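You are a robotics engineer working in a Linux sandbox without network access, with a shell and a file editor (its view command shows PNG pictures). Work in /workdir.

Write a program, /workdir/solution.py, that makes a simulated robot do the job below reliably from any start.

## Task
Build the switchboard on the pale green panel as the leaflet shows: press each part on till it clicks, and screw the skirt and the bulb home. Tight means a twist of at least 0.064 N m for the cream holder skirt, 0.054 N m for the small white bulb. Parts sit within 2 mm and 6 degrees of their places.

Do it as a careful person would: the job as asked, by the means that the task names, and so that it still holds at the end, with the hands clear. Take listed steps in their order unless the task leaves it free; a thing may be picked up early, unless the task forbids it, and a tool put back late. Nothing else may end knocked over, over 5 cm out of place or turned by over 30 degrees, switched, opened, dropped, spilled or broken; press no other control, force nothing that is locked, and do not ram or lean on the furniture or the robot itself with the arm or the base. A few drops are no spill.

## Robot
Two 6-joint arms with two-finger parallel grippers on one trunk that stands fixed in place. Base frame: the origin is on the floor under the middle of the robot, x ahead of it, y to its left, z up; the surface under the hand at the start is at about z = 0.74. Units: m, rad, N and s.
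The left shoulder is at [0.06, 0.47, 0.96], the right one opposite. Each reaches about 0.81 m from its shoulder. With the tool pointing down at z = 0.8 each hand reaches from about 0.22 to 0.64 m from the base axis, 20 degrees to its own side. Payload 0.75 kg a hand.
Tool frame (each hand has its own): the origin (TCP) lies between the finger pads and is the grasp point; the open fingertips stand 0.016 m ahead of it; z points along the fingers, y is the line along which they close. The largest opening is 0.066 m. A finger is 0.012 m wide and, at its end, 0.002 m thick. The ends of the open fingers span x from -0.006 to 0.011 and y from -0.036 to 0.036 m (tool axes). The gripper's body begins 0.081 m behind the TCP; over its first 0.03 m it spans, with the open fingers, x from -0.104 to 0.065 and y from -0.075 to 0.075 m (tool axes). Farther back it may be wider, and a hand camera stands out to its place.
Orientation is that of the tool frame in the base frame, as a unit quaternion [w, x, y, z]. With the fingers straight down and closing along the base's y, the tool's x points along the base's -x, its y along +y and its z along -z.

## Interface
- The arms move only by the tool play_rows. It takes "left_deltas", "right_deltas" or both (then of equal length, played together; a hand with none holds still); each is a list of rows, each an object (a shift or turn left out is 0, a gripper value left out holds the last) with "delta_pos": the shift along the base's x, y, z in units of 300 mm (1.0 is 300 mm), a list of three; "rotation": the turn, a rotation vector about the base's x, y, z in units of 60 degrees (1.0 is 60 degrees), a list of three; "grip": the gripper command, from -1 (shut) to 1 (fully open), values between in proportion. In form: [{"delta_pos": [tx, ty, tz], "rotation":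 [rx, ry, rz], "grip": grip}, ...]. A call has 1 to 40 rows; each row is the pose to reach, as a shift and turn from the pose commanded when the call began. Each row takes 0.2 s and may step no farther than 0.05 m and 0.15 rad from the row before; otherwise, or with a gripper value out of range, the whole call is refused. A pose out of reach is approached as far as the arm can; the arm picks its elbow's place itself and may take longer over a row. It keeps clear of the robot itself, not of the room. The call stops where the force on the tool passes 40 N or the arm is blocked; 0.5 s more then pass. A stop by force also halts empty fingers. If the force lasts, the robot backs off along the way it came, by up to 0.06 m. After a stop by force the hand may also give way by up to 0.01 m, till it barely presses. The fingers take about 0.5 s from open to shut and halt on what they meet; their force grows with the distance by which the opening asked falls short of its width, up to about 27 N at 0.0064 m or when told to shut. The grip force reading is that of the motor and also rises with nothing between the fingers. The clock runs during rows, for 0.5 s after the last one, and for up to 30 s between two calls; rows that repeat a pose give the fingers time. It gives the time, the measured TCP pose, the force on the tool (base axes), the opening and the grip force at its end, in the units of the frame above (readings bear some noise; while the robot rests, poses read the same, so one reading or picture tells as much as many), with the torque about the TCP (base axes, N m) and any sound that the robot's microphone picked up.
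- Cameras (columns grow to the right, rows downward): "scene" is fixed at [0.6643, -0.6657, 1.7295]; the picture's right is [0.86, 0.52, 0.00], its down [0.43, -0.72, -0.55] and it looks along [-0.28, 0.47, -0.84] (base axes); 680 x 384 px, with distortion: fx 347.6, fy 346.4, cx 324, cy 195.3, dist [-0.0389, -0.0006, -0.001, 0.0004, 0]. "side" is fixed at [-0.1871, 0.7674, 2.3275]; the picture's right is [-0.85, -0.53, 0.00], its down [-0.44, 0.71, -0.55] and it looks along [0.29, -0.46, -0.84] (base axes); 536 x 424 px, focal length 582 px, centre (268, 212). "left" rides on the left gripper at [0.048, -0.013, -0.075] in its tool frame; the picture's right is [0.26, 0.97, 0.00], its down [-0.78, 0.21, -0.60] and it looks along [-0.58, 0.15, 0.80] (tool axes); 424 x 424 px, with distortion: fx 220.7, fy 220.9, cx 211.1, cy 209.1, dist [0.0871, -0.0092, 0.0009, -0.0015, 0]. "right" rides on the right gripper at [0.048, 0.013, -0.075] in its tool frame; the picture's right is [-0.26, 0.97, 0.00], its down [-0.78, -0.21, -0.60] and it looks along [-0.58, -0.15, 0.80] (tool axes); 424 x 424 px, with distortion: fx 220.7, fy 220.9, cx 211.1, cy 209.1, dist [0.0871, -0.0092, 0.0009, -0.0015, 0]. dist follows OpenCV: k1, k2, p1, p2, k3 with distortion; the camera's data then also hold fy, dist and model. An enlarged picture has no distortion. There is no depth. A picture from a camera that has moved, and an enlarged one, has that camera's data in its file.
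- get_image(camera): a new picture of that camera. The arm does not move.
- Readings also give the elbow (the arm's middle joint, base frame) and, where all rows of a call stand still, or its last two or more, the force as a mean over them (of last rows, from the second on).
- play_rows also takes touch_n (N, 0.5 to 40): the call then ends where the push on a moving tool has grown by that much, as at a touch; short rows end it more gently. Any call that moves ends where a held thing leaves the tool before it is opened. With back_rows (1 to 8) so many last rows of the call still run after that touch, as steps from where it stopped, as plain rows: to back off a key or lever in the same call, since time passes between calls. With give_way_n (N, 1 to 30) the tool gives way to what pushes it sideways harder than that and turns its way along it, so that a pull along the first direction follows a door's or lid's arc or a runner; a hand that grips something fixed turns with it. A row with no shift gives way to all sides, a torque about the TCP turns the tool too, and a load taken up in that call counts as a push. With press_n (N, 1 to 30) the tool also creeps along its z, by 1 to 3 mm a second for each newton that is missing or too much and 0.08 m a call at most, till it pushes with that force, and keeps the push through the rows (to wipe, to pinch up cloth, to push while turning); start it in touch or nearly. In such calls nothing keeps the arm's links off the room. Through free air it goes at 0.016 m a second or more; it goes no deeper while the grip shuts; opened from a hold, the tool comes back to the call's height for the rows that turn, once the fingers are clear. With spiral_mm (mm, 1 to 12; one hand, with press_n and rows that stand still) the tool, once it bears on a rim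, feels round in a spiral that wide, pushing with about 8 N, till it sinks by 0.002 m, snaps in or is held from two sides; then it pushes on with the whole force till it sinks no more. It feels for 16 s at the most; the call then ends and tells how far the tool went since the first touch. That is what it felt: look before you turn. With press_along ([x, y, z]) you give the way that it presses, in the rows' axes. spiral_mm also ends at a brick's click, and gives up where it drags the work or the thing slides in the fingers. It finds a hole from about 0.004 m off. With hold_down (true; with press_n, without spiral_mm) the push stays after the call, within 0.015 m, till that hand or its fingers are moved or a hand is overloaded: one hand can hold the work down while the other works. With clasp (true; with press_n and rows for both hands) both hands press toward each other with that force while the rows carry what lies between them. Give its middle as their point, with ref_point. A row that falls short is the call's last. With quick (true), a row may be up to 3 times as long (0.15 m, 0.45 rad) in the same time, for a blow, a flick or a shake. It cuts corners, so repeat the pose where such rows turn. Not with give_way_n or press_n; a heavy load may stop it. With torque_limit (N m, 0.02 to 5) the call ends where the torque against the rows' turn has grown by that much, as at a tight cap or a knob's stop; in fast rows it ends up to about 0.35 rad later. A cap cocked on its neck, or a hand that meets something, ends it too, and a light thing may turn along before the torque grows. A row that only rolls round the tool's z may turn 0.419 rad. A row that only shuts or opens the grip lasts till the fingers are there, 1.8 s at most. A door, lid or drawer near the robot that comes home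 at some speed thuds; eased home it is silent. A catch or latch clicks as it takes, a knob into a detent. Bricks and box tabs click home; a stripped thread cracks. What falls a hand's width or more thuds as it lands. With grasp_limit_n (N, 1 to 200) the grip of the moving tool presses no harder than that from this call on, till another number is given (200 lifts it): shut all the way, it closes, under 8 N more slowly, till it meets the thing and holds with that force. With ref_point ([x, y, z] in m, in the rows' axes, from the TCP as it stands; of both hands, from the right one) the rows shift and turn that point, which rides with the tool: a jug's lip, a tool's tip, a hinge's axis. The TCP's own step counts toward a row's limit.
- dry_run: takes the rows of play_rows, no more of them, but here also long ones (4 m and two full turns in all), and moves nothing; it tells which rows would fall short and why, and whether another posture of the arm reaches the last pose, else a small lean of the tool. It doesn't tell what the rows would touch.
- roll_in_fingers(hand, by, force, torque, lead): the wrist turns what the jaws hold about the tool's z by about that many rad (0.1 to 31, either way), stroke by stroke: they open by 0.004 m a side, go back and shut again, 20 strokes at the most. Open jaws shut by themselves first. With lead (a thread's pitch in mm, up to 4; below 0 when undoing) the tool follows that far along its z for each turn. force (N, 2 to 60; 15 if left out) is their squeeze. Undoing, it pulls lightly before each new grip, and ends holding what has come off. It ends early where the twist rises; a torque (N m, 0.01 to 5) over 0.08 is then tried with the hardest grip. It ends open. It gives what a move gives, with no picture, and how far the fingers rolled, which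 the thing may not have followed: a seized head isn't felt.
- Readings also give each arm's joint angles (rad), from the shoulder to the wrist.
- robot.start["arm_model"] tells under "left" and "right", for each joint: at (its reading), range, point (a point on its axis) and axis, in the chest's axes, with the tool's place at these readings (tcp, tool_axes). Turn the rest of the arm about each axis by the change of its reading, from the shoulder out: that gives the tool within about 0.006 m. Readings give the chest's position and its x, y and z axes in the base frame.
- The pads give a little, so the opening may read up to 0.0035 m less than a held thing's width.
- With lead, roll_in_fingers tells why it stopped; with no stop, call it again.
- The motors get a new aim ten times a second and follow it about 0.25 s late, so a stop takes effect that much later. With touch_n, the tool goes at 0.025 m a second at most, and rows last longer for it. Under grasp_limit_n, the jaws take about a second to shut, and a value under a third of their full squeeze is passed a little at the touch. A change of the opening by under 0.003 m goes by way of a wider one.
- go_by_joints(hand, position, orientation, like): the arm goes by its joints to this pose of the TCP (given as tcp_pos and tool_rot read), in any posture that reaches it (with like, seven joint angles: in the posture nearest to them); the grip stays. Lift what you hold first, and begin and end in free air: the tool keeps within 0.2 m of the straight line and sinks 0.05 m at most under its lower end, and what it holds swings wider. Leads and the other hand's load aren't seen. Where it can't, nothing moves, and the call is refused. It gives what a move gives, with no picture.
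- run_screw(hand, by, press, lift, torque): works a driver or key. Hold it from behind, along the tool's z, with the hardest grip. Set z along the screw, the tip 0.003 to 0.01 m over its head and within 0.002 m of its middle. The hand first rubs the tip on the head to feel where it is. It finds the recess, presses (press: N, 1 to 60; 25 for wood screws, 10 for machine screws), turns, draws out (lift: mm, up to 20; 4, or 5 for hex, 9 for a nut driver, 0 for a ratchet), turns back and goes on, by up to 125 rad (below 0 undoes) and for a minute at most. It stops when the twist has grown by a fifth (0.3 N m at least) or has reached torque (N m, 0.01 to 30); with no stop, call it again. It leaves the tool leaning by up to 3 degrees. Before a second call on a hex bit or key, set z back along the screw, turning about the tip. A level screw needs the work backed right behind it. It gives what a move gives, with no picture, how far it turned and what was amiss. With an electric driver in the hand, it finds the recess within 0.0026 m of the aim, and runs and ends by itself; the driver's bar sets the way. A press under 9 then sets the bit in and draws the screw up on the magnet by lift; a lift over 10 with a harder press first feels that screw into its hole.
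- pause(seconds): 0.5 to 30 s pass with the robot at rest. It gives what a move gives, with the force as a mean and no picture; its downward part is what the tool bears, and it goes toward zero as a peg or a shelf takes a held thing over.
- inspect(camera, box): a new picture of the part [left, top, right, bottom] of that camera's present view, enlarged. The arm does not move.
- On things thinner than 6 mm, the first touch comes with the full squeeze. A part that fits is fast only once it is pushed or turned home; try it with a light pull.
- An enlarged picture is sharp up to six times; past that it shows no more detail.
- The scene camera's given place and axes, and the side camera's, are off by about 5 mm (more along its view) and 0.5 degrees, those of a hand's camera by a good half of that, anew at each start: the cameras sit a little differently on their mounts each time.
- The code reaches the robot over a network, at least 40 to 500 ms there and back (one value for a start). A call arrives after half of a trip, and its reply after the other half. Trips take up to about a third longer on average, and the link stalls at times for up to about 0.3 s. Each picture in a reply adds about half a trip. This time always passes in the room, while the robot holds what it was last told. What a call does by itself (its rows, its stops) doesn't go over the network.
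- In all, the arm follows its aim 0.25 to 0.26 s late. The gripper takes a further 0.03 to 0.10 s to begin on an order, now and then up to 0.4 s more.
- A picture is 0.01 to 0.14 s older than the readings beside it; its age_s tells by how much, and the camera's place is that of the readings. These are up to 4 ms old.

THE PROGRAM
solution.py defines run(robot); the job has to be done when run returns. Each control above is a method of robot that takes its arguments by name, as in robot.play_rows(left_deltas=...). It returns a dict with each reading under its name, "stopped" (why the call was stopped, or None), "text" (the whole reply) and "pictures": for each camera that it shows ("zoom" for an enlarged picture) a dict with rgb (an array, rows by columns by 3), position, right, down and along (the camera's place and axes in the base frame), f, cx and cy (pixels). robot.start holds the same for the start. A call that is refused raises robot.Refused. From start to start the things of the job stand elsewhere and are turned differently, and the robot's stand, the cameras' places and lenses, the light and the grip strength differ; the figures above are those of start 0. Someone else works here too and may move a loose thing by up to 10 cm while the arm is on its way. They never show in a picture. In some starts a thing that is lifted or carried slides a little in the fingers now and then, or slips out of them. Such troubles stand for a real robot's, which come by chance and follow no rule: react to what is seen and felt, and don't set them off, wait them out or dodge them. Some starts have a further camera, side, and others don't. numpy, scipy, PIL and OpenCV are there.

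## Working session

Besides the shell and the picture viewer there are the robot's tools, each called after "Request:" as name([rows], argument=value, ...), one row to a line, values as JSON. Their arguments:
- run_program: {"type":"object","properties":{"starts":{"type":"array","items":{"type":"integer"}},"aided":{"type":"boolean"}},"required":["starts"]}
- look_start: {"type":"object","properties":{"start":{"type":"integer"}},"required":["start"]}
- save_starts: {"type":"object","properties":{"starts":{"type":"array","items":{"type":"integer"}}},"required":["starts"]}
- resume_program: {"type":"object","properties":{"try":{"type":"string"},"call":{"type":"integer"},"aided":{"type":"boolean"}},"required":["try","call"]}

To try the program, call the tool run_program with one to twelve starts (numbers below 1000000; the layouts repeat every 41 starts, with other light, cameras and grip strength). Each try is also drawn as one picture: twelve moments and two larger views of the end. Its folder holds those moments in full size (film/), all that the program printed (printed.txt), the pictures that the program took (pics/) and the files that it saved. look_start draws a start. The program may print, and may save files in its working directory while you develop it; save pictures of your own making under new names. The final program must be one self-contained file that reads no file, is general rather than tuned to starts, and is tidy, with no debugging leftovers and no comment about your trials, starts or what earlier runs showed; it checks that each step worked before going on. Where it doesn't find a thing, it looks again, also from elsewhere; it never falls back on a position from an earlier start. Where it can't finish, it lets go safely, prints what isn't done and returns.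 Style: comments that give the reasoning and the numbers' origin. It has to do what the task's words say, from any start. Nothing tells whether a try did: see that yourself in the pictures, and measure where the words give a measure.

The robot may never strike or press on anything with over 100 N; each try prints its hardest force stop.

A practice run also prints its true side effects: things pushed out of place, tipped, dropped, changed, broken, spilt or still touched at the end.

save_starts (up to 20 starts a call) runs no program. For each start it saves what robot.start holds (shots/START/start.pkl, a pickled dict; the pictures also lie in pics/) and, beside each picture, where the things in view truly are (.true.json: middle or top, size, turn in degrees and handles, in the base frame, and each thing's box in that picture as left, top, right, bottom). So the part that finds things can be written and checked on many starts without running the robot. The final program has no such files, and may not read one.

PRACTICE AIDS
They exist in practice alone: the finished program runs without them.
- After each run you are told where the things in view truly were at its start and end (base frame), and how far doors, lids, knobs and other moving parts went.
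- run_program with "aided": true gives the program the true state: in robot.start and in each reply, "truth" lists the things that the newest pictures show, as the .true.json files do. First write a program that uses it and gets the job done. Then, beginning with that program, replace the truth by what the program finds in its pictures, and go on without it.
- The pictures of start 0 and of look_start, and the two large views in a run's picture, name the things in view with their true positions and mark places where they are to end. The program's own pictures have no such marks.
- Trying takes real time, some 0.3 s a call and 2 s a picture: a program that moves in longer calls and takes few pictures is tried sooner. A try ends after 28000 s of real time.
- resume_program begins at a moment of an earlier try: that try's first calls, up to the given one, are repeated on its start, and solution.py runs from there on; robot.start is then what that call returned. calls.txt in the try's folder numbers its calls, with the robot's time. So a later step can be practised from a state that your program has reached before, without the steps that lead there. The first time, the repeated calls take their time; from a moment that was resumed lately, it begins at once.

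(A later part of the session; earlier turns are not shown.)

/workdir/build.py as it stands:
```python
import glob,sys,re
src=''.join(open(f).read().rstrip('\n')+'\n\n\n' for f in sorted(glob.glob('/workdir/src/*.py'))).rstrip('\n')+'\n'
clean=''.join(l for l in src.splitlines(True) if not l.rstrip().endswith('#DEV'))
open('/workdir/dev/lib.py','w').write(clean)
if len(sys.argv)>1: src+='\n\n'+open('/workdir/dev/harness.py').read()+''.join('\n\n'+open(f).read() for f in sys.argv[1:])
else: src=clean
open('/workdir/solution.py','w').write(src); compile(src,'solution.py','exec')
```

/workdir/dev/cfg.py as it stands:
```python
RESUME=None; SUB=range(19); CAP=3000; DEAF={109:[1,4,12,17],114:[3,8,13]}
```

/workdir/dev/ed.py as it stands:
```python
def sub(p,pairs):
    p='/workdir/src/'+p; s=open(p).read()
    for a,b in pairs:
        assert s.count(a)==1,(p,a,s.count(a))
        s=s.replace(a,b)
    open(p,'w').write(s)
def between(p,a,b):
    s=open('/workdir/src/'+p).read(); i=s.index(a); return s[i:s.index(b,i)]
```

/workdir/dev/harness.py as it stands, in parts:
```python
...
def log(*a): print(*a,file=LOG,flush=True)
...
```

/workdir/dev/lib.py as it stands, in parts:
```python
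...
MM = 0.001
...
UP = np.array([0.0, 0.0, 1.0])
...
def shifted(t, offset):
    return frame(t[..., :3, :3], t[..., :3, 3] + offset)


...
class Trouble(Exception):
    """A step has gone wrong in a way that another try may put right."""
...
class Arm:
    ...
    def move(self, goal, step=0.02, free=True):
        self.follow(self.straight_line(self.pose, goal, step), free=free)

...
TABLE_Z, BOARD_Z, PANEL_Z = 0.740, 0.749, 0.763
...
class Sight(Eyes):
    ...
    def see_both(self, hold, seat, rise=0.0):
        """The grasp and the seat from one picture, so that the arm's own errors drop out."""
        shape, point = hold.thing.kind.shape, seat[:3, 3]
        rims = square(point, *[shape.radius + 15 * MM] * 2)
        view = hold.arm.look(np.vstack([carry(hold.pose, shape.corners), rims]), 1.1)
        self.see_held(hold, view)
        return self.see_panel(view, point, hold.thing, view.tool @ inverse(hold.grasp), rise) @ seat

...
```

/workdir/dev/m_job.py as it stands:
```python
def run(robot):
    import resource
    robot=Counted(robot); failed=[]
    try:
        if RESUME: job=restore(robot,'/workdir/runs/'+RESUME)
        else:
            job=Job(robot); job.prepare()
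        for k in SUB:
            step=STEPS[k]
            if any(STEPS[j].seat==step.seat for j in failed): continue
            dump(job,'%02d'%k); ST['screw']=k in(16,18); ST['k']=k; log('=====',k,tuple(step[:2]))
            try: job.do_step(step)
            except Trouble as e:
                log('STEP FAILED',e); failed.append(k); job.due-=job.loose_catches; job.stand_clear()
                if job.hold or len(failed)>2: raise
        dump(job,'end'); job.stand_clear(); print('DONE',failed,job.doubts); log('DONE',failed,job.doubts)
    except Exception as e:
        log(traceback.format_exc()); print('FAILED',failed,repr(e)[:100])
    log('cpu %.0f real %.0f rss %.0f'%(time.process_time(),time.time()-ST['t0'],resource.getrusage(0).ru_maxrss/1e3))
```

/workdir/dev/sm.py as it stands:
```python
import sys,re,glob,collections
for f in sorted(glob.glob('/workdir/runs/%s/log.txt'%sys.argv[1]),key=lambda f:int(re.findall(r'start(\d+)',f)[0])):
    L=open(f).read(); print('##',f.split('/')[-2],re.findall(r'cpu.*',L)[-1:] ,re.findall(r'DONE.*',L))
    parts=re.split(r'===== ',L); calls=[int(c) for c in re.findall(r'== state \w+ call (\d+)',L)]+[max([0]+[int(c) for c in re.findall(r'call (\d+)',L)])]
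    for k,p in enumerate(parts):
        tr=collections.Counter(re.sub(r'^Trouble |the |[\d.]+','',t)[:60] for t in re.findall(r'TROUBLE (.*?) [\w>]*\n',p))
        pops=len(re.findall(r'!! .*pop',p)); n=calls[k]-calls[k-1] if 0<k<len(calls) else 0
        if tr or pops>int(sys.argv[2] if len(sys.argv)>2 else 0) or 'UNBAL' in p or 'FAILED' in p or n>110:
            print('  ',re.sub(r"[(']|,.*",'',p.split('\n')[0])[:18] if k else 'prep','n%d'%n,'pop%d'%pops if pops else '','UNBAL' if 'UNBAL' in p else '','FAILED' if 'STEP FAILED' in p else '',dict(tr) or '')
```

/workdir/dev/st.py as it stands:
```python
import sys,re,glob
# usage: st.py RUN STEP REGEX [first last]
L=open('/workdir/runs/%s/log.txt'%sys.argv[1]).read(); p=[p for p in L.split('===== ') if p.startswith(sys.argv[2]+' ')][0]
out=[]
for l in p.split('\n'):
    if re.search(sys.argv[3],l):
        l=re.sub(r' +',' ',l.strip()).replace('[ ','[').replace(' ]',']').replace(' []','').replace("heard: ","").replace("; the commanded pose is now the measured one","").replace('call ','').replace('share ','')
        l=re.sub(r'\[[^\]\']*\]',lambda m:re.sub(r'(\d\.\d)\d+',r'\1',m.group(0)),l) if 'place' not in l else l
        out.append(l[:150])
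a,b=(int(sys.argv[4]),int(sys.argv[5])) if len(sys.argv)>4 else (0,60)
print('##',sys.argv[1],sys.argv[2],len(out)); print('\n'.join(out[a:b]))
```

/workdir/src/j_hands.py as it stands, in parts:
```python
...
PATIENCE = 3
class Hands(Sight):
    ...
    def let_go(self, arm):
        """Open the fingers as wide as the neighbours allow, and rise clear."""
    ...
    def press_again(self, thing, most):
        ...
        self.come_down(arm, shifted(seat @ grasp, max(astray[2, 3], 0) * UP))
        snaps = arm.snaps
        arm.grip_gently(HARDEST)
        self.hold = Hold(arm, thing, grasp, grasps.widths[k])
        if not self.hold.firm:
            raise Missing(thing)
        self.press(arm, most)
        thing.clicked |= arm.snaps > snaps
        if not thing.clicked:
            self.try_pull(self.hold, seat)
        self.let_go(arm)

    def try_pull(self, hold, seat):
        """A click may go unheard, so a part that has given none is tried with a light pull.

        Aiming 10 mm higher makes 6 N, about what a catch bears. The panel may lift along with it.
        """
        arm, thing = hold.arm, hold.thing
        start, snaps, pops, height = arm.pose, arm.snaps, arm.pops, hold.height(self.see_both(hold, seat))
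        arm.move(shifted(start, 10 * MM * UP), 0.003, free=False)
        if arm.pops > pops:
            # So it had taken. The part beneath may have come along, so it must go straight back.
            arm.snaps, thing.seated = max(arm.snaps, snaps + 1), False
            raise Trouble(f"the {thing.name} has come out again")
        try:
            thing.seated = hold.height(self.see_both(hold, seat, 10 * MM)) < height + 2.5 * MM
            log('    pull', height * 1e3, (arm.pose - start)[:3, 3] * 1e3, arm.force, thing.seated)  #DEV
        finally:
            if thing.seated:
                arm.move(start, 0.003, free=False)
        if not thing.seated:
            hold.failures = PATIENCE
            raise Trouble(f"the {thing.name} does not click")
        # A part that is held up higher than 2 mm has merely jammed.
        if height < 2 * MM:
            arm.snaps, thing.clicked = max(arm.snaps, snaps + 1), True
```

```bash
cd /workdir && cat > /tmp/e5.py <<'E'
exec(open('/workdir/dev/ed.py').read())
sub('j_hands.py',[('''        if not thing.clicked:
            self.try_pull(self.hold, seat)
        self.let_go(arm)

    def try_pull(self, hold, seat):
        """A click may go unheard, so a part that has given none is tried with a light pull.

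        Aiming 10 mm higher makes 6 N, about what a catch bears. The panel may lift along with it.
        """
        arm, thing = hold.arm, hold.thing
        start, snaps, pops, height = arm.pose, arm.snaps, arm.pops, hold.height(self.see_both(hold, seat))
        arm.move(shifted(start, 10 * MM * UP), 0.003, free=False)
        if arm.pops > pops:
            # So it had taken. The part beneath may have come along, so it must go straight back.
            arm.snaps, thing.seated = max(arm.snaps, snaps + 1), False
            raise Trouble(f"the {thing.name} has come out again")
        try:
            thing.seated = hold.height(self.see_both(hold, seat, 10 * MM)) < height + 2.5 * MM
            log('    pull', height * 1e3, (arm.pose - start)[:3, 3] * 1e3, arm.force, thing.seated)  #DEV
        finally:
            if thing.seated:
                arm.move(start, 0.003, free=False)
        if not thing.seated:
            hold.failures = PATIENCE
            raise Trouble(f"the {thing.name} does not click")
        # A part that is held up higher than 2 mm has merely jammed.
        if height < 2 * MM:
            arm.snaps, thing.clicked = max(arm.snaps, snaps + 1), True
''','''        if not thing.clicked and self.is_fast(self.hold, seat):
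            arm.snaps, thing.clicked = max(arm.snaps, snaps + 1), True
        self.let_go(arm)

    def is_fast(self, hold, seat):
        """A click may go unheard, so a part that has given none is measured and lightly pulled.

        Aiming 10 mm higher makes 6 N, about what a catch bears. The panel may lift along with it.
        """
        arm, thing = hold.arm, hold.thing
        start, snaps, pops, height = arm.pose, arm.snaps, arm.pops, hold.height(self.see_both(hold, seat))
        log('    fast?', height * 1e3)  #DEV
        # On top of another part it gets this far down only if it fits, and a pull could lift both.
        if seat[2, 3] > PANEL_Z + 5 * MM and height < 4.5 * MM:
            return True
        arm.move(shifted(start, 10 * MM * UP), 0.003, free=False)
        if arm.pops > pops:
            arm.snaps, thing.seated = max(arm.snaps, snaps + 1), False
            raise Trouble(f"the {thing.name} had clicked, and has come out again")
        try:
            thing.seated = hold.height(self.see_both(hold, seat, 10 * MM)) < height + 2.5 * MM
            log('    pull', height * 1e3, (arm.pose - start)[:3, 3] * 1e3, arm.force, thing.seated)  #DEV
        finally:
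            if thing.seated:
                arm.move(start, 0.003, free=False)
        if not thing.seated:
            hold.failures = PATIENCE
            raise Trouble(f"the {thing.name} does not click")
        # A part that is held up any higher has merely jammed.
        return height < 2 * MM
''')])
E
python3 /tmp/e5.py; echo "RESUME=None; SUB=range(19); CAP=2700; DEAF={150:[3,12,13,17]}" > dev/cfg.py
python3 build.py dev/cfg.py dev/m_job.py; grep -h "seated\b.*share\|_panel share" runs/030_start7*/log.txt | head -0; grep -h "^cal" runs/030_*/log.txt | cut -c1-100
```

```text
cal 24 [0.41 0.08 0.76] [0.   0.   0.27] 0.11828899852589787
cal 23 [0.41 0.09 0.76] [0.  0.  0.7] 0.19419017516423365
cal 22 [0.41 0.18 0.76] [ 0.    0.   -0.31] 0.18586292494649098
cal 23 [0.41 0.08 0.76] [0.   0.   0.06] 0.1284940247341281
cal 24 [0.41 0.18 0.76] [0.   0.   0.01] 0.1396383907659481
cal 23 [0.41 0.08 0.76] [0.  0.  0.2] 0.1345998173913827
cal 19 [ 0.46 -0.02  0.76] [ 0.    0.   -0.42] 0.15370952812900854
cal 21 [ 0.41 -0.02  0.76] [ 0.    0.   -0.43] 0.1823064830879685
cal 23 [ 0.41 -0.07  0.76] [0.   0.   0.15] 0.1273587843740171
cal 18 [0.46 0.08 0.76] [ 0.    0.   -0.02] 0.14200692760844452
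cal 23 [0.41 0.03 0.76] [ 0.    0.   -0.47] 0.16504720176992368
cal 23 [0.41 0.08 0.76] [0.   0.   0.23] 0.16332032571741317
```

Request:
run_program(starts=[82,88,94,95,96,97,99,100,101,103,107,150])

```text
start 82: the program ran to its end; ended at 2057 s after 1089 calls; force stops 0; side effects: none; picture: runs/031_start82/film.png
truly, at the start (base frame, m): black circuit breaker middle [0.453, 0.325, 0.761], turned 171.0 degrees; white fuse base middle [0.517, 0.093, 0.758], turned 111.0 degrees; white fuse carrier middle [0.558, 0.234, 0.762], turned 137.0 degrees; brown fuse base middle [0.626, 0.149, 0.755], turned 118.0 degrees; brown fuse carrier middle [0.521, 0.173, 0.762], turned 170.0 degrees; cream light switch middle [0.618, -0.129, 0.758], turned 110.0 degrees; cream light switch middle [0.323, 0.069, 0.761], turned -112.0 degrees; cream light switch middle [0.43, 0.037, 0.761], turned 161.0 degrees; rubber cable bush middle [0.292, 0.309, 0.748], turned 177.0 degrees; rubber cable bush middle [0.385, 0.263, 0.748], turned 73.0 degrees; pilot lamp body middle [0.637, 0.074, 0.752], turned -161.0 degrees; red lamp lens middle [0.42, 0.266, 0.748], turned -18.0 degrees; grey fan regulator middle [0.301, -0.304, 0.763], turned -82.0 degrees; black regulator knob middle [0.497, -0.379, 0.757], turned -52.0 degrees; outlet contact base middle [0.369, -0.514, 0.759], turned -109.0 degrees; white outlet cover middle [0.498, -0.55, 0.755], turned -111.0 degrees
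truly, at the end (base frame, m): black circuit breaker middle [0.486, -0.077, 0.785], turned -90.0 degrees; white fuse base middle [0.486, -0.125, 0.773], turned 90.0 degrees; white fuse carrier middle [0.486, -0.125, 0.784], turned 90.0 degrees; brown fuse base middle [0.486, -0.169, 0.773], turned -90.0 degrees; brown fuse carrier middle [0.486, -0.169, 0.785], turned 90.0 degrees; cream light switch middle [0.408, -0.073, 0.775], turned 90.0 degrees; cream light switch middle [0.408, -0.149, 0.775], turned 90.0 degrees; cream light switch middle [0.408, -0.111, 0.775], turned 90.0 degrees; rubber cable bush middle [0.363, -0.132, 0.772], turned -72.0 degrees; rubber cable bush middle [0.363, -0.092, 0.772], turned -96.0 degrees; pilot lamp body middle [0.493, -0.204, 0.776], turned -177.0 degrees; red lamp lens middle [0.493, -0.204, 0.789], turned -21.0 degrees; grey fan regulator middle [0.402, -0.202, 0.78], turned -90.0 degrees; black regulator knob middle [0.402, -0.202, 0.795], turned -125.0 degrees; outlet contact base middle [0.402, -0.271, 0.773], turned 90.0 degrees; white outlet cover middle [0.402, -0.271, 0.782], turned 91.0 degrees
DONE [] {}

start 88: the program ran to its end; ended at 2326 s after 1301 calls; force stops 0; side effects: none; picture: runs/031_start88/film.png
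truly, at the start (base frame, m): black circuit breaker middle [0.615, 0.344, 0.768], turned -24.0 degrees; white fuse base middle [0.509, 0.358, 0.758], turned -168.0 degrees; white fuse carrier middle [0.616, 0.188, 0.753], turned -174.0 degrees; brown fuse base middle [0.511, 0.487, 0.749], turned 128.0 degrees; brown fuse carrier middle [0.416, 0.524, 0.753], turned -24.0 degrees; cream light switch middle [0.624, 0.069, 0.752], turned -170.0 degrees; cream light switch middle [0.383, 0.273, 0.761], turned -54.0 degrees; cream light switch middle [0.3, 0.25, 0.757], turned -62.0 degrees; rubber cable bush middle [0.491, 0.18, 0.757], turned -45.0 degrees; rubber cable bush middle [0.323, -0.097, 0.757], turned 157.0 degrees; pilot lamp body middle [0.319, 0.387, 0.761], turned 129.0 degrees; red lamp lens middle [0.279, 0.426, 0.748], turned 75.0 degrees; grey fan regulator middle [0.366, -0.421, 0.761], turned -104.0 degrees; black regulator knob middle [0.277, 0.015, 0.748], turned 21.0 degrees; outlet contact base middle [0.304, -0.278, 0.756], turned 0.0 degrees; white outlet cover middle [0.41, -0.162, 0.755], turned 30.0 degrees
truly, at the end (base frame, m): black circuit breaker middle [0.488, 0.124, 0.785], turned 90.0 degrees; white fuse base middle [0.488, 0.076, 0.773], turned -90.0 degrees; white fuse carrier middle [0.488, 0.076, 0.785], turned 90.0 degrees; brown fuse base middle [0.488, 0.032, 0.773], turned -90.0 degrees; brown fuse carrier middle [0.487, 0.032, 0.785], turned 90.0 degrees; cream light switch middle [0.41, 0.129, 0.775], turned 90.0 degrees; cream light switch middle [0.41, 0.053, 0.775], turned 90.0 degrees; cream light switch middle [0.41, 0.091, 0.775], turned -90.0 degrees; rubber cable bush middle [0.365, 0.07, 0.772], turned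 117.0 degrees; rubber cable bush middle [0.365, 0.11, 0.772], turned 37.0 degrees; pilot lamp body middle [0.495, -0.003, 0.776], turned 110.0 degrees; red lamp lens middle [0.495, -0.003, 0.789], turned 158.0 degrees; grey fan regulator middle [0.404, 0.0, 0.78], turned 90.0 degrees; black regulator knob middle [0.404, 0.0, 0.795], turned -139.0 degrees; outlet contact base middle [0.404, -0.069, 0.773], turned 90.0 degrees; white outlet cover middle [0.404, -0.069, 0.782], turned -90.0 degrees
DONE [] {}

start 94: the program ran to its end; ended at 1559 s after 932 calls; force stops 0; side effects: none; picture: runs/031_start94/film.png
truly, at the start (base frame, m): black circuit breaker middle [0.359, 0.265, 0.77], turned -49.0 degrees; white fuse base middle [0.425, 0.444, 0.749], turned 120.0 degrees; white fuse carrier middle [0.287, 0.177, 0.753], turned -177.0 degrees; brown fuse base middle [0.337, 0.46, 0.749], turned -169.0 degrees; brown fuse carrier middle [0.541, 0.176, 0.762], turned -61.0 degrees; cream light switch middle [0.69, 0.303, 0.752], turned -172.0 degrees; cream light switch middle [0.621, 0.266, 0.757], turned -123.0 degrees; cream light switch middle [0.344, 0.329, 0.761], turned 83.0 degrees; rubber cable bush middle [0.283, 0.111, 0.748], turned 159.0 degrees; rubber cable bush middle [0.476, 0.202, 0.757], turned 40.0 degrees; pilot lamp body middle [0.632, 0.443, 0.752], turned 107.0 degrees; red lamp lens middle [0.562, 0.394, 0.757], turned -178.0 degrees; grey fan regulator middle [0.389, -0.286, 0.766], turned -87.0 degrees; black regulator knob middle [0.33, -0.291, 0.757], turned -70.0 degrees; outlet contact base middle [0.438, -0.509, 0.75], turned 82.0 degrees; white outlet cover middle [0.403, -0.437, 0.755], turned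 -2.0 degrees
truly, at the end (base frame, m): black circuit breaker middle [0.487, 0.074, 0.785], turned 90.0 degrees; white fuse base middle [0.487, 0.026, 0.773], turned -90.0 degrees; white fuse carrier middle [0.487, 0.026, 0.784], turned 90.0 degrees; brown fuse base middle [0.487, -0.018, 0.773], turned -90.0 degrees; brown fuse carrier middle [0.486, -0.018, 0.784], turned -90.0 degrees; cream light switch middle [0.409, 0.002, 0.775], turned 90.0 degrees; cream light switch middle [0.409, 0.04, 0.775], turned -90.0 degrees; cream light switch middle [0.409, 0.078, 0.775], turned -90.0 degrees; rubber cable bush middle [0.364, 0.059, 0.772], turned 83.0 degrees; rubber cable bush middle [0.364, 0.019, 0.772], turned -35.0 degrees; pilot lamp body middle [0.494, -0.053, 0.776], turned 108.0 degrees; red lamp lens middle [0.494, -0.053, 0.789], turned 0.0 degrees; grey fan regulator middle [0.403, -0.051, 0.78], turned 180.0 degrees; black regulator knob middle [0.403, -0.051, 0.795], turned -162.0 degrees; outlet contact base middle [0.403, -0.12, 0.773], turned -90.0 degrees; white outlet cover middle [0.403, -0.12, 0.782], turned -91.0 degrees
DONE [] {}

start 95: the program ran to its end; ended at 1886 s after 1097 calls; force stops 0; side effects: none; picture: runs/031_start95/film.png
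truly, at the start (base frame, m): black circuit breaker middle [0.591, -0.182, 0.77], turned 101.0 degrees; white fuse base middle [0.399, 0.25, 0.758], turned 127.0 degrees; white fuse carrier middle [0.634, -0.029, 0.751], turned -153.0 degrees; brown fuse base middle [0.627, 0.093, 0.749], turned 3.0 degrees; brown fuse carrier middle [0.316, 0.255, 0.762], turned -61.0 degrees; cream light switch middle [0.328, 0.071, 0.761], turned 149.0 degrees; cream light switch middle [0.426, 0.367, 0.752], turned -68.0 degrees; cream light switch middle [0.42, 0.091, 0.761], turned -117.0 degrees; rubber cable bush middle [0.272, -0.117, 0.748], turned 38.0 degrees; rubber cable bush middle [0.497, 0.125, 0.757], turned -164.0 degrees; pilot lamp body middle [0.419, 0.313, 0.749], turned 90.0 degrees; red lamp lens middle [0.557, 0.195, 0.757], turned -51.0 degrees; grey fan regulator middle [0.603, -0.249, 0.766], turned 130.0 degrees; black regulator knob middle [0.514, -0.414, 0.757], turned 34.0 degrees; outlet contact base middle [0.582, -0.336, 0.759], turned 34.0 degrees; white outlet cover middle [0.445, -0.397, 0.755], turned -35.0 degrees
truly, at the end (base frame, m): black circuit breaker middle [0.487, -0.026, 0.785], turned 90.0 degrees; white fuse base middle [0.487, -0.074, 0.773], turned 90.0 degrees; white fuse carrier middle [0.487, -0.074, 0.784], turned 90.0 degrees; brown fuse base middle [0.487, -0.118, 0.773], turned 90.0 degrees; brown fuse carrier middle [0.487, -0.118, 0.785], turned 90.0 degrees; cream light switch middle [0.409, -0.06, 0.775], turned 90.0 degrees; cream light switch middle [0.409, -0.098, 0.775], turned 90.0 degrees; cream light switch middle [0.409, -0.022, 0.775], turned 90.0 degrees; rubber cable bush middle [0.364, -0.041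, 0.772], turned -166.0 degrees; rubber cable bush middle [0.364, -0.081, 0.772], turned 180.0 degrees; pilot lamp body middle [0.494, -0.153, 0.776], turned 78.0 degrees; red lamp lens middle [0.494, -0.153, 0.789], turned 95.0 degrees; grey fan regulator middle [0.403, -0.151, 0.78], turned -90.0 degrees; black regulator knob middle [0.403, -0.151, 0.795], turned -79.0 degrees; outlet contact base middle [0.403, -0.22, 0.773], turned 90.0 degrees; white outlet cover middle [0.403, -0.22, 0.782], turned 90.0 degrees
DONE [] {}

start 96: the program ran to its end; ended at 1760 s after 967 calls; force stops 0; side effects: none; picture: runs/031_start96/film.png
truly, at the start (base frame, m): black circuit breaker middle [0.601, 0.217, 0.77], turned -90.0 degrees; white fuse base middle [0.496, 0.49, 0.749], turned -95.0 degrees; white fuse carrier middle [0.652, 0.3, 0.762], turned -83.0 degrees; brown fuse base middle [0.401, 0.412, 0.758], turned 155.0 degrees; brown fuse carrier middle [0.547, 0.387, 0.762], turned 162.0 degrees; cream light switch middle [0.497, 0.209, 0.761], turned 13.0 degrees; cream light switch middle [0.575, 0.313, 0.761], turned 49.0 degrees; cream light switch middle [0.464, 0.405, 0.761], turned 171.0 degrees; rubber cable bush middle [0.345, 0.351, 0.748], turned -36.0 degrees; rubber cable bush middle [0.611, 0.069, 0.757], turned -47.0 degrees; pilot lamp body middle [0.367, 0.179, 0.761], turned 29.0 degrees; red lamp lens middle [0.418, 0.478, 0.748], turned 89.0 degrees; grey fan regulator middle [0.498, -0.287, 0.766], turned 148.0 degrees; black regulator knob middle [0.318, -0.188, 0.748], turned -177.0 degrees; outlet contact base middle [0.354, -0.428, 0.75], turned 31.0 degrees; white outlet cover middle [0.666, -0.27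, 0.752], turned -161.0 degrees
truly, at the end (base frame, m): black circuit breaker middle [0.538, 0.125, 0.785], turned -90.0 degrees; white fuse base middle [0.538, 0.077, 0.773], turned 90.0 degrees; white fuse carrier middle [0.537, 0.077, 0.784], turned -90.0 degrees; brown fuse base middle [0.538, 0.033, 0.773], turned -90.0 degrees; brown fuse carrier middle [0.537, 0.033, 0.784], turned -90.0 degrees; cream light switch middle [0.46, 0.129, 0.775], turned 90.0 degrees; cream light switch middle [0.46, 0.091, 0.775], turned -90.0 degrees; cream light switch middle [0.46, 0.053, 0.775], turned 90.0 degrees; rubber cable bush middle [0.415, 0.07, 0.772], turned -71.0 degrees; rubber cable bush middle [0.415, 0.11, 0.772], turned -26.0 degrees; pilot lamp body middle [0.545, -0.002, 0.776], turned -118.0 degrees; red lamp lens middle [0.545, -0.002, 0.789], turned -124.0 degrees; grey fan regulator middle [0.454, 0.0, 0.78], turned 0.0 degrees; black regulator knob middle [0.454, 0.0, 0.795], turned -35.0 degrees; outlet contact base middle [0.454, -0.069, 0.773], turned -90.0 degrees; white outlet cover middle [0.454, -0.069, 0.782], turned -90.0 degrees
DONE [] {}

start 97: the program ran to its end; ended at 1790 s after 1046 calls; force stops 0; side effects: none; picture: runs/031_start97/film.png
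truly, at the start (base frame, m): black circuit breaker middle [0.484, 0.303, 0.77], turned 119.0 degrees; white fuse base middle [0.711, 0.28, 0.749], turned -111.0 degrees; white fuse carrier middle [0.648, 0.047, 0.762], turned -82.0 degrees; brown fuse base middle [0.378, 0.336, 0.758], turned 55.0 degrees; brown fuse carrier middle [0.592, 0.38, 0.751], turned 59.0 degrees; cream light switch middle [0.551, 0.406, 0.752], turned 98.0 degrees; cream light switch middle [0.546, 0.121, 0.761], turned 110.0 degrees; cream light switch middle [0.414, 0.137, 0.761], turned -103.0 degrees; rubber cable bush middle [0.63, 0.22, 0.757], turned -71.0 degrees; rubber cable bush middle [0.614, 0.006, 0.757], turned -156.0 degrees; pilot lamp body middle [0.466, 0.38, 0.752], turned 62.0 degrees; red lamp lens middle [0.626, 0.187, 0.757], turned 60.0 degrees; grey fan regulator middle [0.434, -0.249, 0.766], turned -99.0 degrees; black regulator knob middle [0.348, -0.068, 0.752], turned 98.0 degrees; outlet contact base middle [0.44, -0.459, 0.759], turned -69.0 degrees; white outlet cover middle [0.392, -0.319, 0.755], turned -7.0 degrees
truly, at the end (base frame, m): black circuit breaker middle [0.538, 0.025, 0.785], turned -90.0 degrees; white fuse base middle [0.538, -0.023, 0.773], turned 90.0 degrees; white fuse carrier middle [0.538, -0.023, 0.784], turned -90.0 degrees; brown fuse base middle [0.538, -0.067, 0.773], turned 90.0 degrees; brown fuse carrier middle [0.537, -0.067, 0.784], turned 90.0 degrees; cream light switch middle [0.46, -0.047, 0.775], turned -90.0 degrees; cream light switch middle [0.46, 0.029, 0.775], turned 90.0 degrees; cream light switch middle [0.46, -0.009, 0.775], turned 90.0 degrees; rubber cable bush middle [0.415, -0.03, 0.772],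 turned -108.0 degrees; rubber cable bush middle [0.415, 0.01, 0.772], turned -51.0 degrees; pilot lamp body middle [0.545, -0.102, 0.776], turned 104.0 degrees; red lamp lens middle [0.545, -0.102, 0.789], turned 147.0 degrees; grey fan regulator middle [0.454, -0.1, 0.78], turned 0.0 degrees; black regulator knob middle [0.454, -0.1, 0.795], turned -141.0 degrees; outlet contact base middle [0.454, -0.169, 0.773], turned 90.0 degrees; white outlet cover middle [0.454, -0.169, 0.782], turned 90.0 degrees
DONE [] {}

start 99: the program ran to its end; ended at 2046 s after 1009 calls; force stops 0; side effects: none; picture: runs/031_start99/film.png
truly, at the start (base frame, m): black circuit breaker middle [0.411, 0.128, 0.77], turned -2.0 degrees; white fuse base middle [0.294, 0.258, 0.758], turned 117.0 degrees; white fuse carrier middle [0.445, 0.414, 0.753], turned 157.0 degrees; brown fuse base middle [0.473, 0.177, 0.758], turned 80.0 degrees; brown fuse carrier middle [0.329, 0.096, 0.762], turned -57.0 degrees; cream light switch middle [0.49, 0.305, 0.761], turned -131.0 degrees; cream light switch middle [0.257, -0.126, 0.758], turned -27.0 degrees; cream light switch middle [0.587, 0.157, 0.752], turned -151.0 degrees; rubber cable bush middle [0.57, -0.146, 0.746], turned 90.0 degrees; rubber cable bush middle [0.512, -0.115, 0.757], turned -144.0 degrees; pilot lamp body middle [0.246, 0.203, 0.752], turned -57.0 degrees; red lamp lens middle [0.621, 0.251, 0.748], turned -119.0 degrees; grey fan regulator middle [0.36, -0.259, 0.766], turned 30.0 degrees; black regulator knob middle [0.57, -0.306, 0.748], turned -126.0 degrees; outlet contact base middle [0.496, -0.462, 0.759], turned 103.0 degrees; white outlet cover middle [0.315, -0.44, 0.755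], turned -55.0 degrees
truly, at the end (base frame, m): black circuit breaker middle [0.437, 0.024, 0.785], turned -90.0 degrees; white fuse base middle [0.437, -0.024, 0.773], turned -90.0 degrees; white fuse carrier middle [0.436, -0.024, 0.785], turned -90.0 degrees; brown fuse base middle [0.437, -0.068, 0.773], turned 90.0 degrees; brown fuse carrier middle [0.436, -0.068, 0.785], turned -90.0 degrees; cream light switch middle [0.359, -0.048, 0.775], turned -90.0 degrees; cream light switch middle [0.359, 0.028, 0.775], turned -90.0 degrees; cream light switch middle [0.359, -0.01, 0.775], turned -89.0 degrees; rubber cable bush middle [0.314, -0.031, 0.772], turned 35.0 degrees; rubber cable bush middle [0.314, 0.009, 0.772], turned -116.0 degrees; pilot lamp body middle [0.444, -0.103, 0.776], turned 26.0 degrees; red lamp lens middle [0.444, -0.103, 0.789], turned -117.0 degrees; grey fan regulator middle [0.353, -0.101, 0.78], turned 180.0 degrees; black regulator knob middle [0.353, -0.101, 0.795], turned -74.0 degrees; outlet contact base middle [0.353, -0.17, 0.773], turned -90.0 degrees; white outlet cover middle [0.353, -0.17, 0.782], turned -90.0 degrees
DONE [] {}

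start 100: the program ran to its end; ended at 1932 s after 1079 calls; force stops 0; side effects: none; picture: runs/031_start100/film.png
truly, at the start (base frame, m): black circuit breaker middle [0.548, 0.104, 0.77], turned 170.0 degrees; white fuse base middle [0.628, 0.033, 0.749], turned -179.0 degrees; white fuse carrier middle [0.399, 0.327, 0.753], turned -89.0 degrees; brown fuse base middle [0.521, 0.224, 0.758], turned 173.0 degrees; brown fuse carrier middle [0.536, 0.29, 0.762], turned -73.0 degrees; cream light switch middle [0.382, -0.281, 0.761], turned -88.0 degrees; cream light switch middle [0.639, 0.126, 0.752], turned -145.0 degrees; cream light switch middle [0.405, 0.112, 0.761], turned 2.0 degrees; rubber cable bush middle [0.345, 0.358, 0.748], turned 125.0 degrees; rubber cable bush middle [0.563, -0.143, 0.757], turned 16.0 degrees; pilot lamp body middle [0.299, 0.047, 0.749], turned -87.0 degrees; red lamp lens middle [0.285, 0.274, 0.748], turned 54.0 degrees; grey fan regulator middle [0.338, -0.392, 0.766], turned -4.0 degrees; black regulator knob middle [0.585, -0.363, 0.757], turned -44.0 degrees; outlet contact base middle [0.406, -0.455, 0.759], turned -177.0 degrees; white outlet cover middle [0.459, -0.598, 0.746], turned 7.0 degrees
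truly, at the end (base frame, m): black circuit breaker middle [0.487, -0.025, 0.785], turned -90.0 degrees; white fuse base middle [0.487, -0.073, 0.773], turned -90.0 degrees; white fuse carrier middle [0.487, -0.073, 0.784], turned 90.0 degrees; brown fuse base middle [0.487, -0.117, 0.773], turned 90.0 degrees; brown fuse carrier middle [0.487, -0.117, 0.784], turned 90.0 degrees; cream light switch middle [0.409, -0.059, 0.775], turned 90.0 degrees; cream light switch middle [0.409, -0.021, 0.775], turned -90.0 degrees; cream light switch middle [0.409, -0.097, 0.775], turned -90.0 degrees; rubber cable bush middle [0.364, -0.08, 0.772], turned -81.0 degrees; rubber cable bush middle [0.364, -0.04, 0.772], turned -74.0 degrees; pilot lamp body middle [0.494, -0.152, 0.776], turned -56.0 degrees; red lamp lens middle [0.494, -0.152, 0.789], turned -71.0 degrees; grey fan regulator middle [0.403, -0.15, 0.78], turned 0.0 degrees; black regulator knob middle [0.403, -0.15, 0.795], turned 89.0 degrees; outlet contact base middle [0.403, -0.219, 0.773], turned -90.0 degrees; white outlet cover middle [0.403, -0.219, 0.782], turned -90.0 degrees
DONE [] {}

start 101: the program ran to its end; ended at 1716 s after 967 calls; force stops 0; side effects: none; picture: runs/031_start101/film.png
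truly, at the start (base frame, m): black circuit breaker middle [0.573, -0.065, 0.77], turned -27.0 degrees; white fuse base middle [0.548, 0.17, 0.758], turned -13.0 degrees; white fuse carrier middle [0.346, 0.222, 0.762], turned -154.0 degrees; brown fuse base middle [0.407, 0.08, 0.758], turned -171.0 degrees; brown fuse carrier middle [0.498, 0.306, 0.759], turned 7.0 degrees; cream light switch middle [0.623, 0.23, 0.757], turned 90.0 degrees; cream light switch middle [0.34, 0.336, 0.752], turned -75.0 degrees; cream light switch middle [0.562, 0.268, 0.761], turned 44.0 degrees; rubber cable bush middle [0.405, 0.307, 0.746], turned 179.0 degrees; rubber cable bush middle [0.573, 0.0, 0.757], turned 113.0 degrees; pilot lamp body middle [0.466, 0.351, 0.752], turned 58.0 degrees; red lamp lens middle [0.348, 0.076, 0.757], turned 39.0 degrees; grey fan regulator middle [0.573, -0.338, 0.766], turned 63.0 degrees; black regulator knob middle [0.373, -0.446, 0.757], turned 31.0 degrees; outlet contact base middle [0.534, -0.488, 0.759], turned -77.0 degrees; white outlet cover middle [0.322, -0.354, 0.755], turned 91.0 degrees
truly, at the end (base frame, m): black circuit breaker middle [0.489, -0.026, 0.785], turned -90.0 degrees; white fuse base middle [0.489, -0.074, 0.773], turned -90.0 degrees; white fuse carrier middle [0.488, -0.074, 0.785], turned -90.0 degrees; brown fuse base middle [0.489, -0.118, 0.773], turned 90.0 degrees; brown fuse carrier middle [0.488, -0.118, 0.784], turned 91.0 degrees; cream light switch middle [0.411, -0.022, 0.775], turned 90.0 degrees; cream light switch middle [0.411, -0.06, 0.775], turned 90.0 degrees; cream light switch middle [0.411, -0.098, 0.775], turned -90.0 degrees; rubber cable bush middle [0.366, -0.081, 0.772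], turned 45.0 degrees; rubber cable bush middle [0.366, -0.041, 0.772], turned 135.0 degrees; pilot lamp body middle [0.496, -0.153, 0.776], turned 137.0 degrees; red lamp lens middle [0.496, -0.153, 0.789], turned 20.0 degrees; grey fan regulator middle [0.405, -0.151, 0.78], turned -90.0 degrees; black regulator knob middle [0.405, -0.151, 0.795], turned 143.0 degrees; outlet contact base middle [0.405, -0.22, 0.773], turned 90.0 degrees; white outlet cover middle [0.405, -0.22, 0.782], turned 91.0 degrees
DONE [] {}

start 103: the program ran to its end; ended at 2304 s after 1170 calls; force stops 0; side effects: none; picture: runs/031_start103/film.png
truly, at the start (base frame, m): black circuit breaker middle [0.507, 0.076, 0.77], turned -10.0 degrees; white fuse base middle [0.624, -0.082, 0.758], turned 104.0 degrees; white fuse carrier middle [0.347, 0.126, 0.753], turned 170.0 degrees; brown fuse base middle [0.668, 0.185, 0.754], turned 170.0 degrees; brown fuse carrier middle [0.555, 0.227, 0.762], turned 28.0 degrees; cream light switch middle [0.503, 0.362, 0.752], turned 135.0 degrees; cream light switch middle [0.424, 0.332, 0.752], turned 108.0 degrees; cream light switch middle [0.483, 0.247, 0.761], turned -25.0 degrees; rubber cable bush middle [0.619, 0.247, 0.757], turned 68.0 degrees; rubber cable bush middle [0.454, 0.171, 0.757], turned 107.0 degrees; pilot lamp body middle [0.464, 0.058, 0.761], turned 94.0 degrees; red lamp lens middle [0.346, -0.042, 0.748], turned 14.0 degrees; grey fan regulator middle [0.413, -0.378, 0.766], turned -143.0 degrees; black regulator knob middle [0.644, -0.345, 0.757], turned 87.0 degrees; outlet contact base middle [0.569, -0.481, 0.759], turned 160.0 degrees; white outlet cover middle [0.463, -0.548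, 0.754], turned 141.0 degrees
truly, at the end (base frame, m): black circuit breaker middle [0.537, -0.026, 0.785], turned -90.0 degrees; white fuse base middle [0.537, -0.074, 0.773], turned 90.0 degrees; white fuse carrier middle [0.536, -0.074, 0.785], turned 90.0 degrees; brown fuse base middle [0.537, -0.118, 0.773], turned -90.0 degrees; brown fuse carrier middle [0.536, -0.118, 0.785], turned -90.0 degrees; cream light switch middle [0.459, -0.098, 0.775], turned -90.0 degrees; cream light switch middle [0.459, -0.06, 0.775], turned -90.0 degrees; cream light switch middle [0.459, -0.022, 0.775], turned 90.0 degrees; rubber cable bush middle [0.414, -0.081, 0.772], turned 29.0 degrees; rubber cable bush middle [0.414, -0.041, 0.772], turned 87.0 degrees; pilot lamp body middle [0.544, -0.153, 0.776], turned 84.0 degrees; red lamp lens middle [0.544, -0.153, 0.789], turned -139.0 degrees; grey fan regulator middle [0.453, -0.151, 0.78], turned 90.0 degrees; black regulator knob middle [0.453, -0.151, 0.795], turned -56.0 degrees; outlet contact base middle [0.452, -0.22, 0.773], turned 89.0 degrees; white outlet cover middle [0.452, -0.22, 0.782], turned 90.0 degrees
DONE [] {}

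start 107: the program ran to its end; ended at 1960 s after 994 calls; force stops 0; side effects: none; picture: runs/031_start107/film.png
truly, at the start (base frame, m): black circuit breaker middle [0.574, 0.318, 0.77], turned 27.0 degrees; white fuse base middle [0.603, 0.136, 0.758], turned 122.0 degrees; white fuse carrier middle [0.636, 0.308, 0.753], turned -159.0 degrees; brown fuse base middle [0.495, 0.512, 0.749], turned -32.0 degrees; brown fuse carrier middle [0.282, 0.338, 0.751], turned 31.0 degrees; cream light switch middle [0.388, 0.232, 0.761], turned 115.0 degrees; cream light switch middle [0.294, 0.112, 0.757], turned 57.0 degrees; cream light switch middle [0.37, 0.51, 0.752], turned -116.0 degrees; rubber cable bush middle [0.554, -0.014, 0.757], turned -34.0 degrees; rubber cable bush middle [0.276, 0.206, 0.748], turned -79.0 degrees; pilot lamp body middle [0.533, 0.399, 0.761], turned -154.0 degrees; red lamp lens middle [0.458, 0.251, 0.757], turned 16.0 degrees; grey fan regulator middle [0.587, -0.29, 0.766], turned 162.0 degrees; black regulator knob middle [0.614, -0.128, 0.753], turned -23.0 degrees; outlet contact base middle [0.575, -0.216, 0.759], turned -59.0 degrees; white outlet cover middle [0.394, -0.319, 0.755], turned 11.0 degrees
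truly, at the end (base frame, m): black circuit breaker middle [0.489, 0.126, 0.785], turned 91.0 degrees; white fuse base middle [0.489, 0.078, 0.773], turned 90.0 degrees; white fuse carrier middle [0.489, 0.078, 0.784], turned -90.0 degrees; brown fuse base middle [0.489, 0.034, 0.773], turned 90.0 degrees; brown fuse carrier middle [0.489, 0.034, 0.784], turned 90.0 degrees; cream light switch middle [0.411, 0.092, 0.775], turned 90.0 degrees; cream light switch middle [0.411, 0.13, 0.775], turned -90.0 degrees; cream light switch middle [0.411, 0.054, 0.775], turned 90.0 degrees; rubber cable bush middle [0.366, 0.111, 0.772], turned -5.0 degrees; rubber cable bush middle [0.366, 0.071, 0.772], turned -90.0 degrees; pilot lamp body middle [0.496, -0.001, 0.776], turned 56.0 degrees; red lamp lens middle [0.496, -0.001, 0.789], turned -156.0 degrees; grey fan regulator middle [0.405, 0.001, 0.78], turned -90.0 degrees; black regulator knob middle [0.405, 0.001, 0.795], turned -28.0 degrees; outlet contact base middle [0.405, -0.068, 0.773], turned 89.0 degrees; white outlet cover middle [0.405, -0.068, 0.782], turned -91.0 degrees
DONE [] {}

start 150: the program ran to its end; ended at 2527 s after 1415 calls; force stops 1, the hardest at 40 N; side effects: none; picture: runs/031_start150/film.png
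truly, at the start (base frame, m): black circuit breaker middle [0.64, 0.271, 0.761], turned 41.0 degrees; white fuse base middle [0.554, 0.383, 0.758], turned 81.0 degrees; white fuse carrier middle [0.341, 0.451, 0.753], turned -111.0 degrees; brown fuse base middle [0.597, -0.001, 0.758], turned -124.0 degrees; brown fuse carrier middle [0.295, 0.3, 0.753], turned 22.0 degrees; cream light switch middle [0.612, 0.075, 0.759], turned 54.0 degrees; cream light switch middle [0.452, 0.27, 0.761], turned -83.0 degrees; cream light switch middle [0.388, 0.192, 0.761], turned 39.0 degrees; rubber cable bush middle [0.544, 0.167, 0.757], turned 126.0 degrees; rubber cable bush middle [0.509, 0.135, 0.757], turned 115.0 degrees; pilot lamp body middle [0.405, 0.437, 0.752], turned -111.0 degrees; red lamp lens middle [0.485, 0.362, 0.757], turned 80.0 degrees; grey fan regulator middle [0.332, -0.351, 0.766], turned -172.0 degrees; black regulator knob middle [0.623, -0.232, 0.752], turned -106.0 degrees; outlet contact base middle [0.508, -0.345, 0.759], turned 106.0 degrees; white outlet cover middle [0.588, -0.374, 0.755], turned -61.0 degrees
truly, at the end (base frame, m): black circuit breaker middle [0.486, 0.074, 0.785], turned 90.0 degrees; white fuse base middle [0.486, 0.026, 0.773], turned 90.0 degrees; white fuse carrier middle [0.486, 0.026, 0.784], turned 90.0 degrees; brown fuse base middle [0.486, -0.018, 0.773], turned -91.0 degrees; brown fuse carrier middle [0.486, -0.018, 0.784], turned 89.0 degrees; cream light switch middle [0.408, 0.04, 0.775], turned 90.0 degrees; cream light switch middle [0.408, 0.078, 0.775], turned 90.0 degrees; cream light switch middle [0.408, 0.002, 0.775], turned -90.0 degrees; rubber cable bush middle [0.363, 0.019, 0.772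], turned 91.0 degrees; rubber cable bush middle [0.363, 0.059, 0.772], turned 126.0 degrees; pilot lamp body middle [0.488, -0.074, 0.772], turned -108.0 degrees; red lamp lens middle [0.501, -0.078, 0.772], turned -108.0 degrees; grey fan regulator middle [0.402, -0.051, 0.78], turned -90.0 degrees; black regulator knob middle [0.402, -0.051, 0.795], turned -3.0 degrees; outlet contact base middle [0.402, -0.12, 0.773], turned -90.0 degrees; white outlet cover middle [0.402, -0.12, 0.782], turned 90.0 degrees
DONE [13] {}
```

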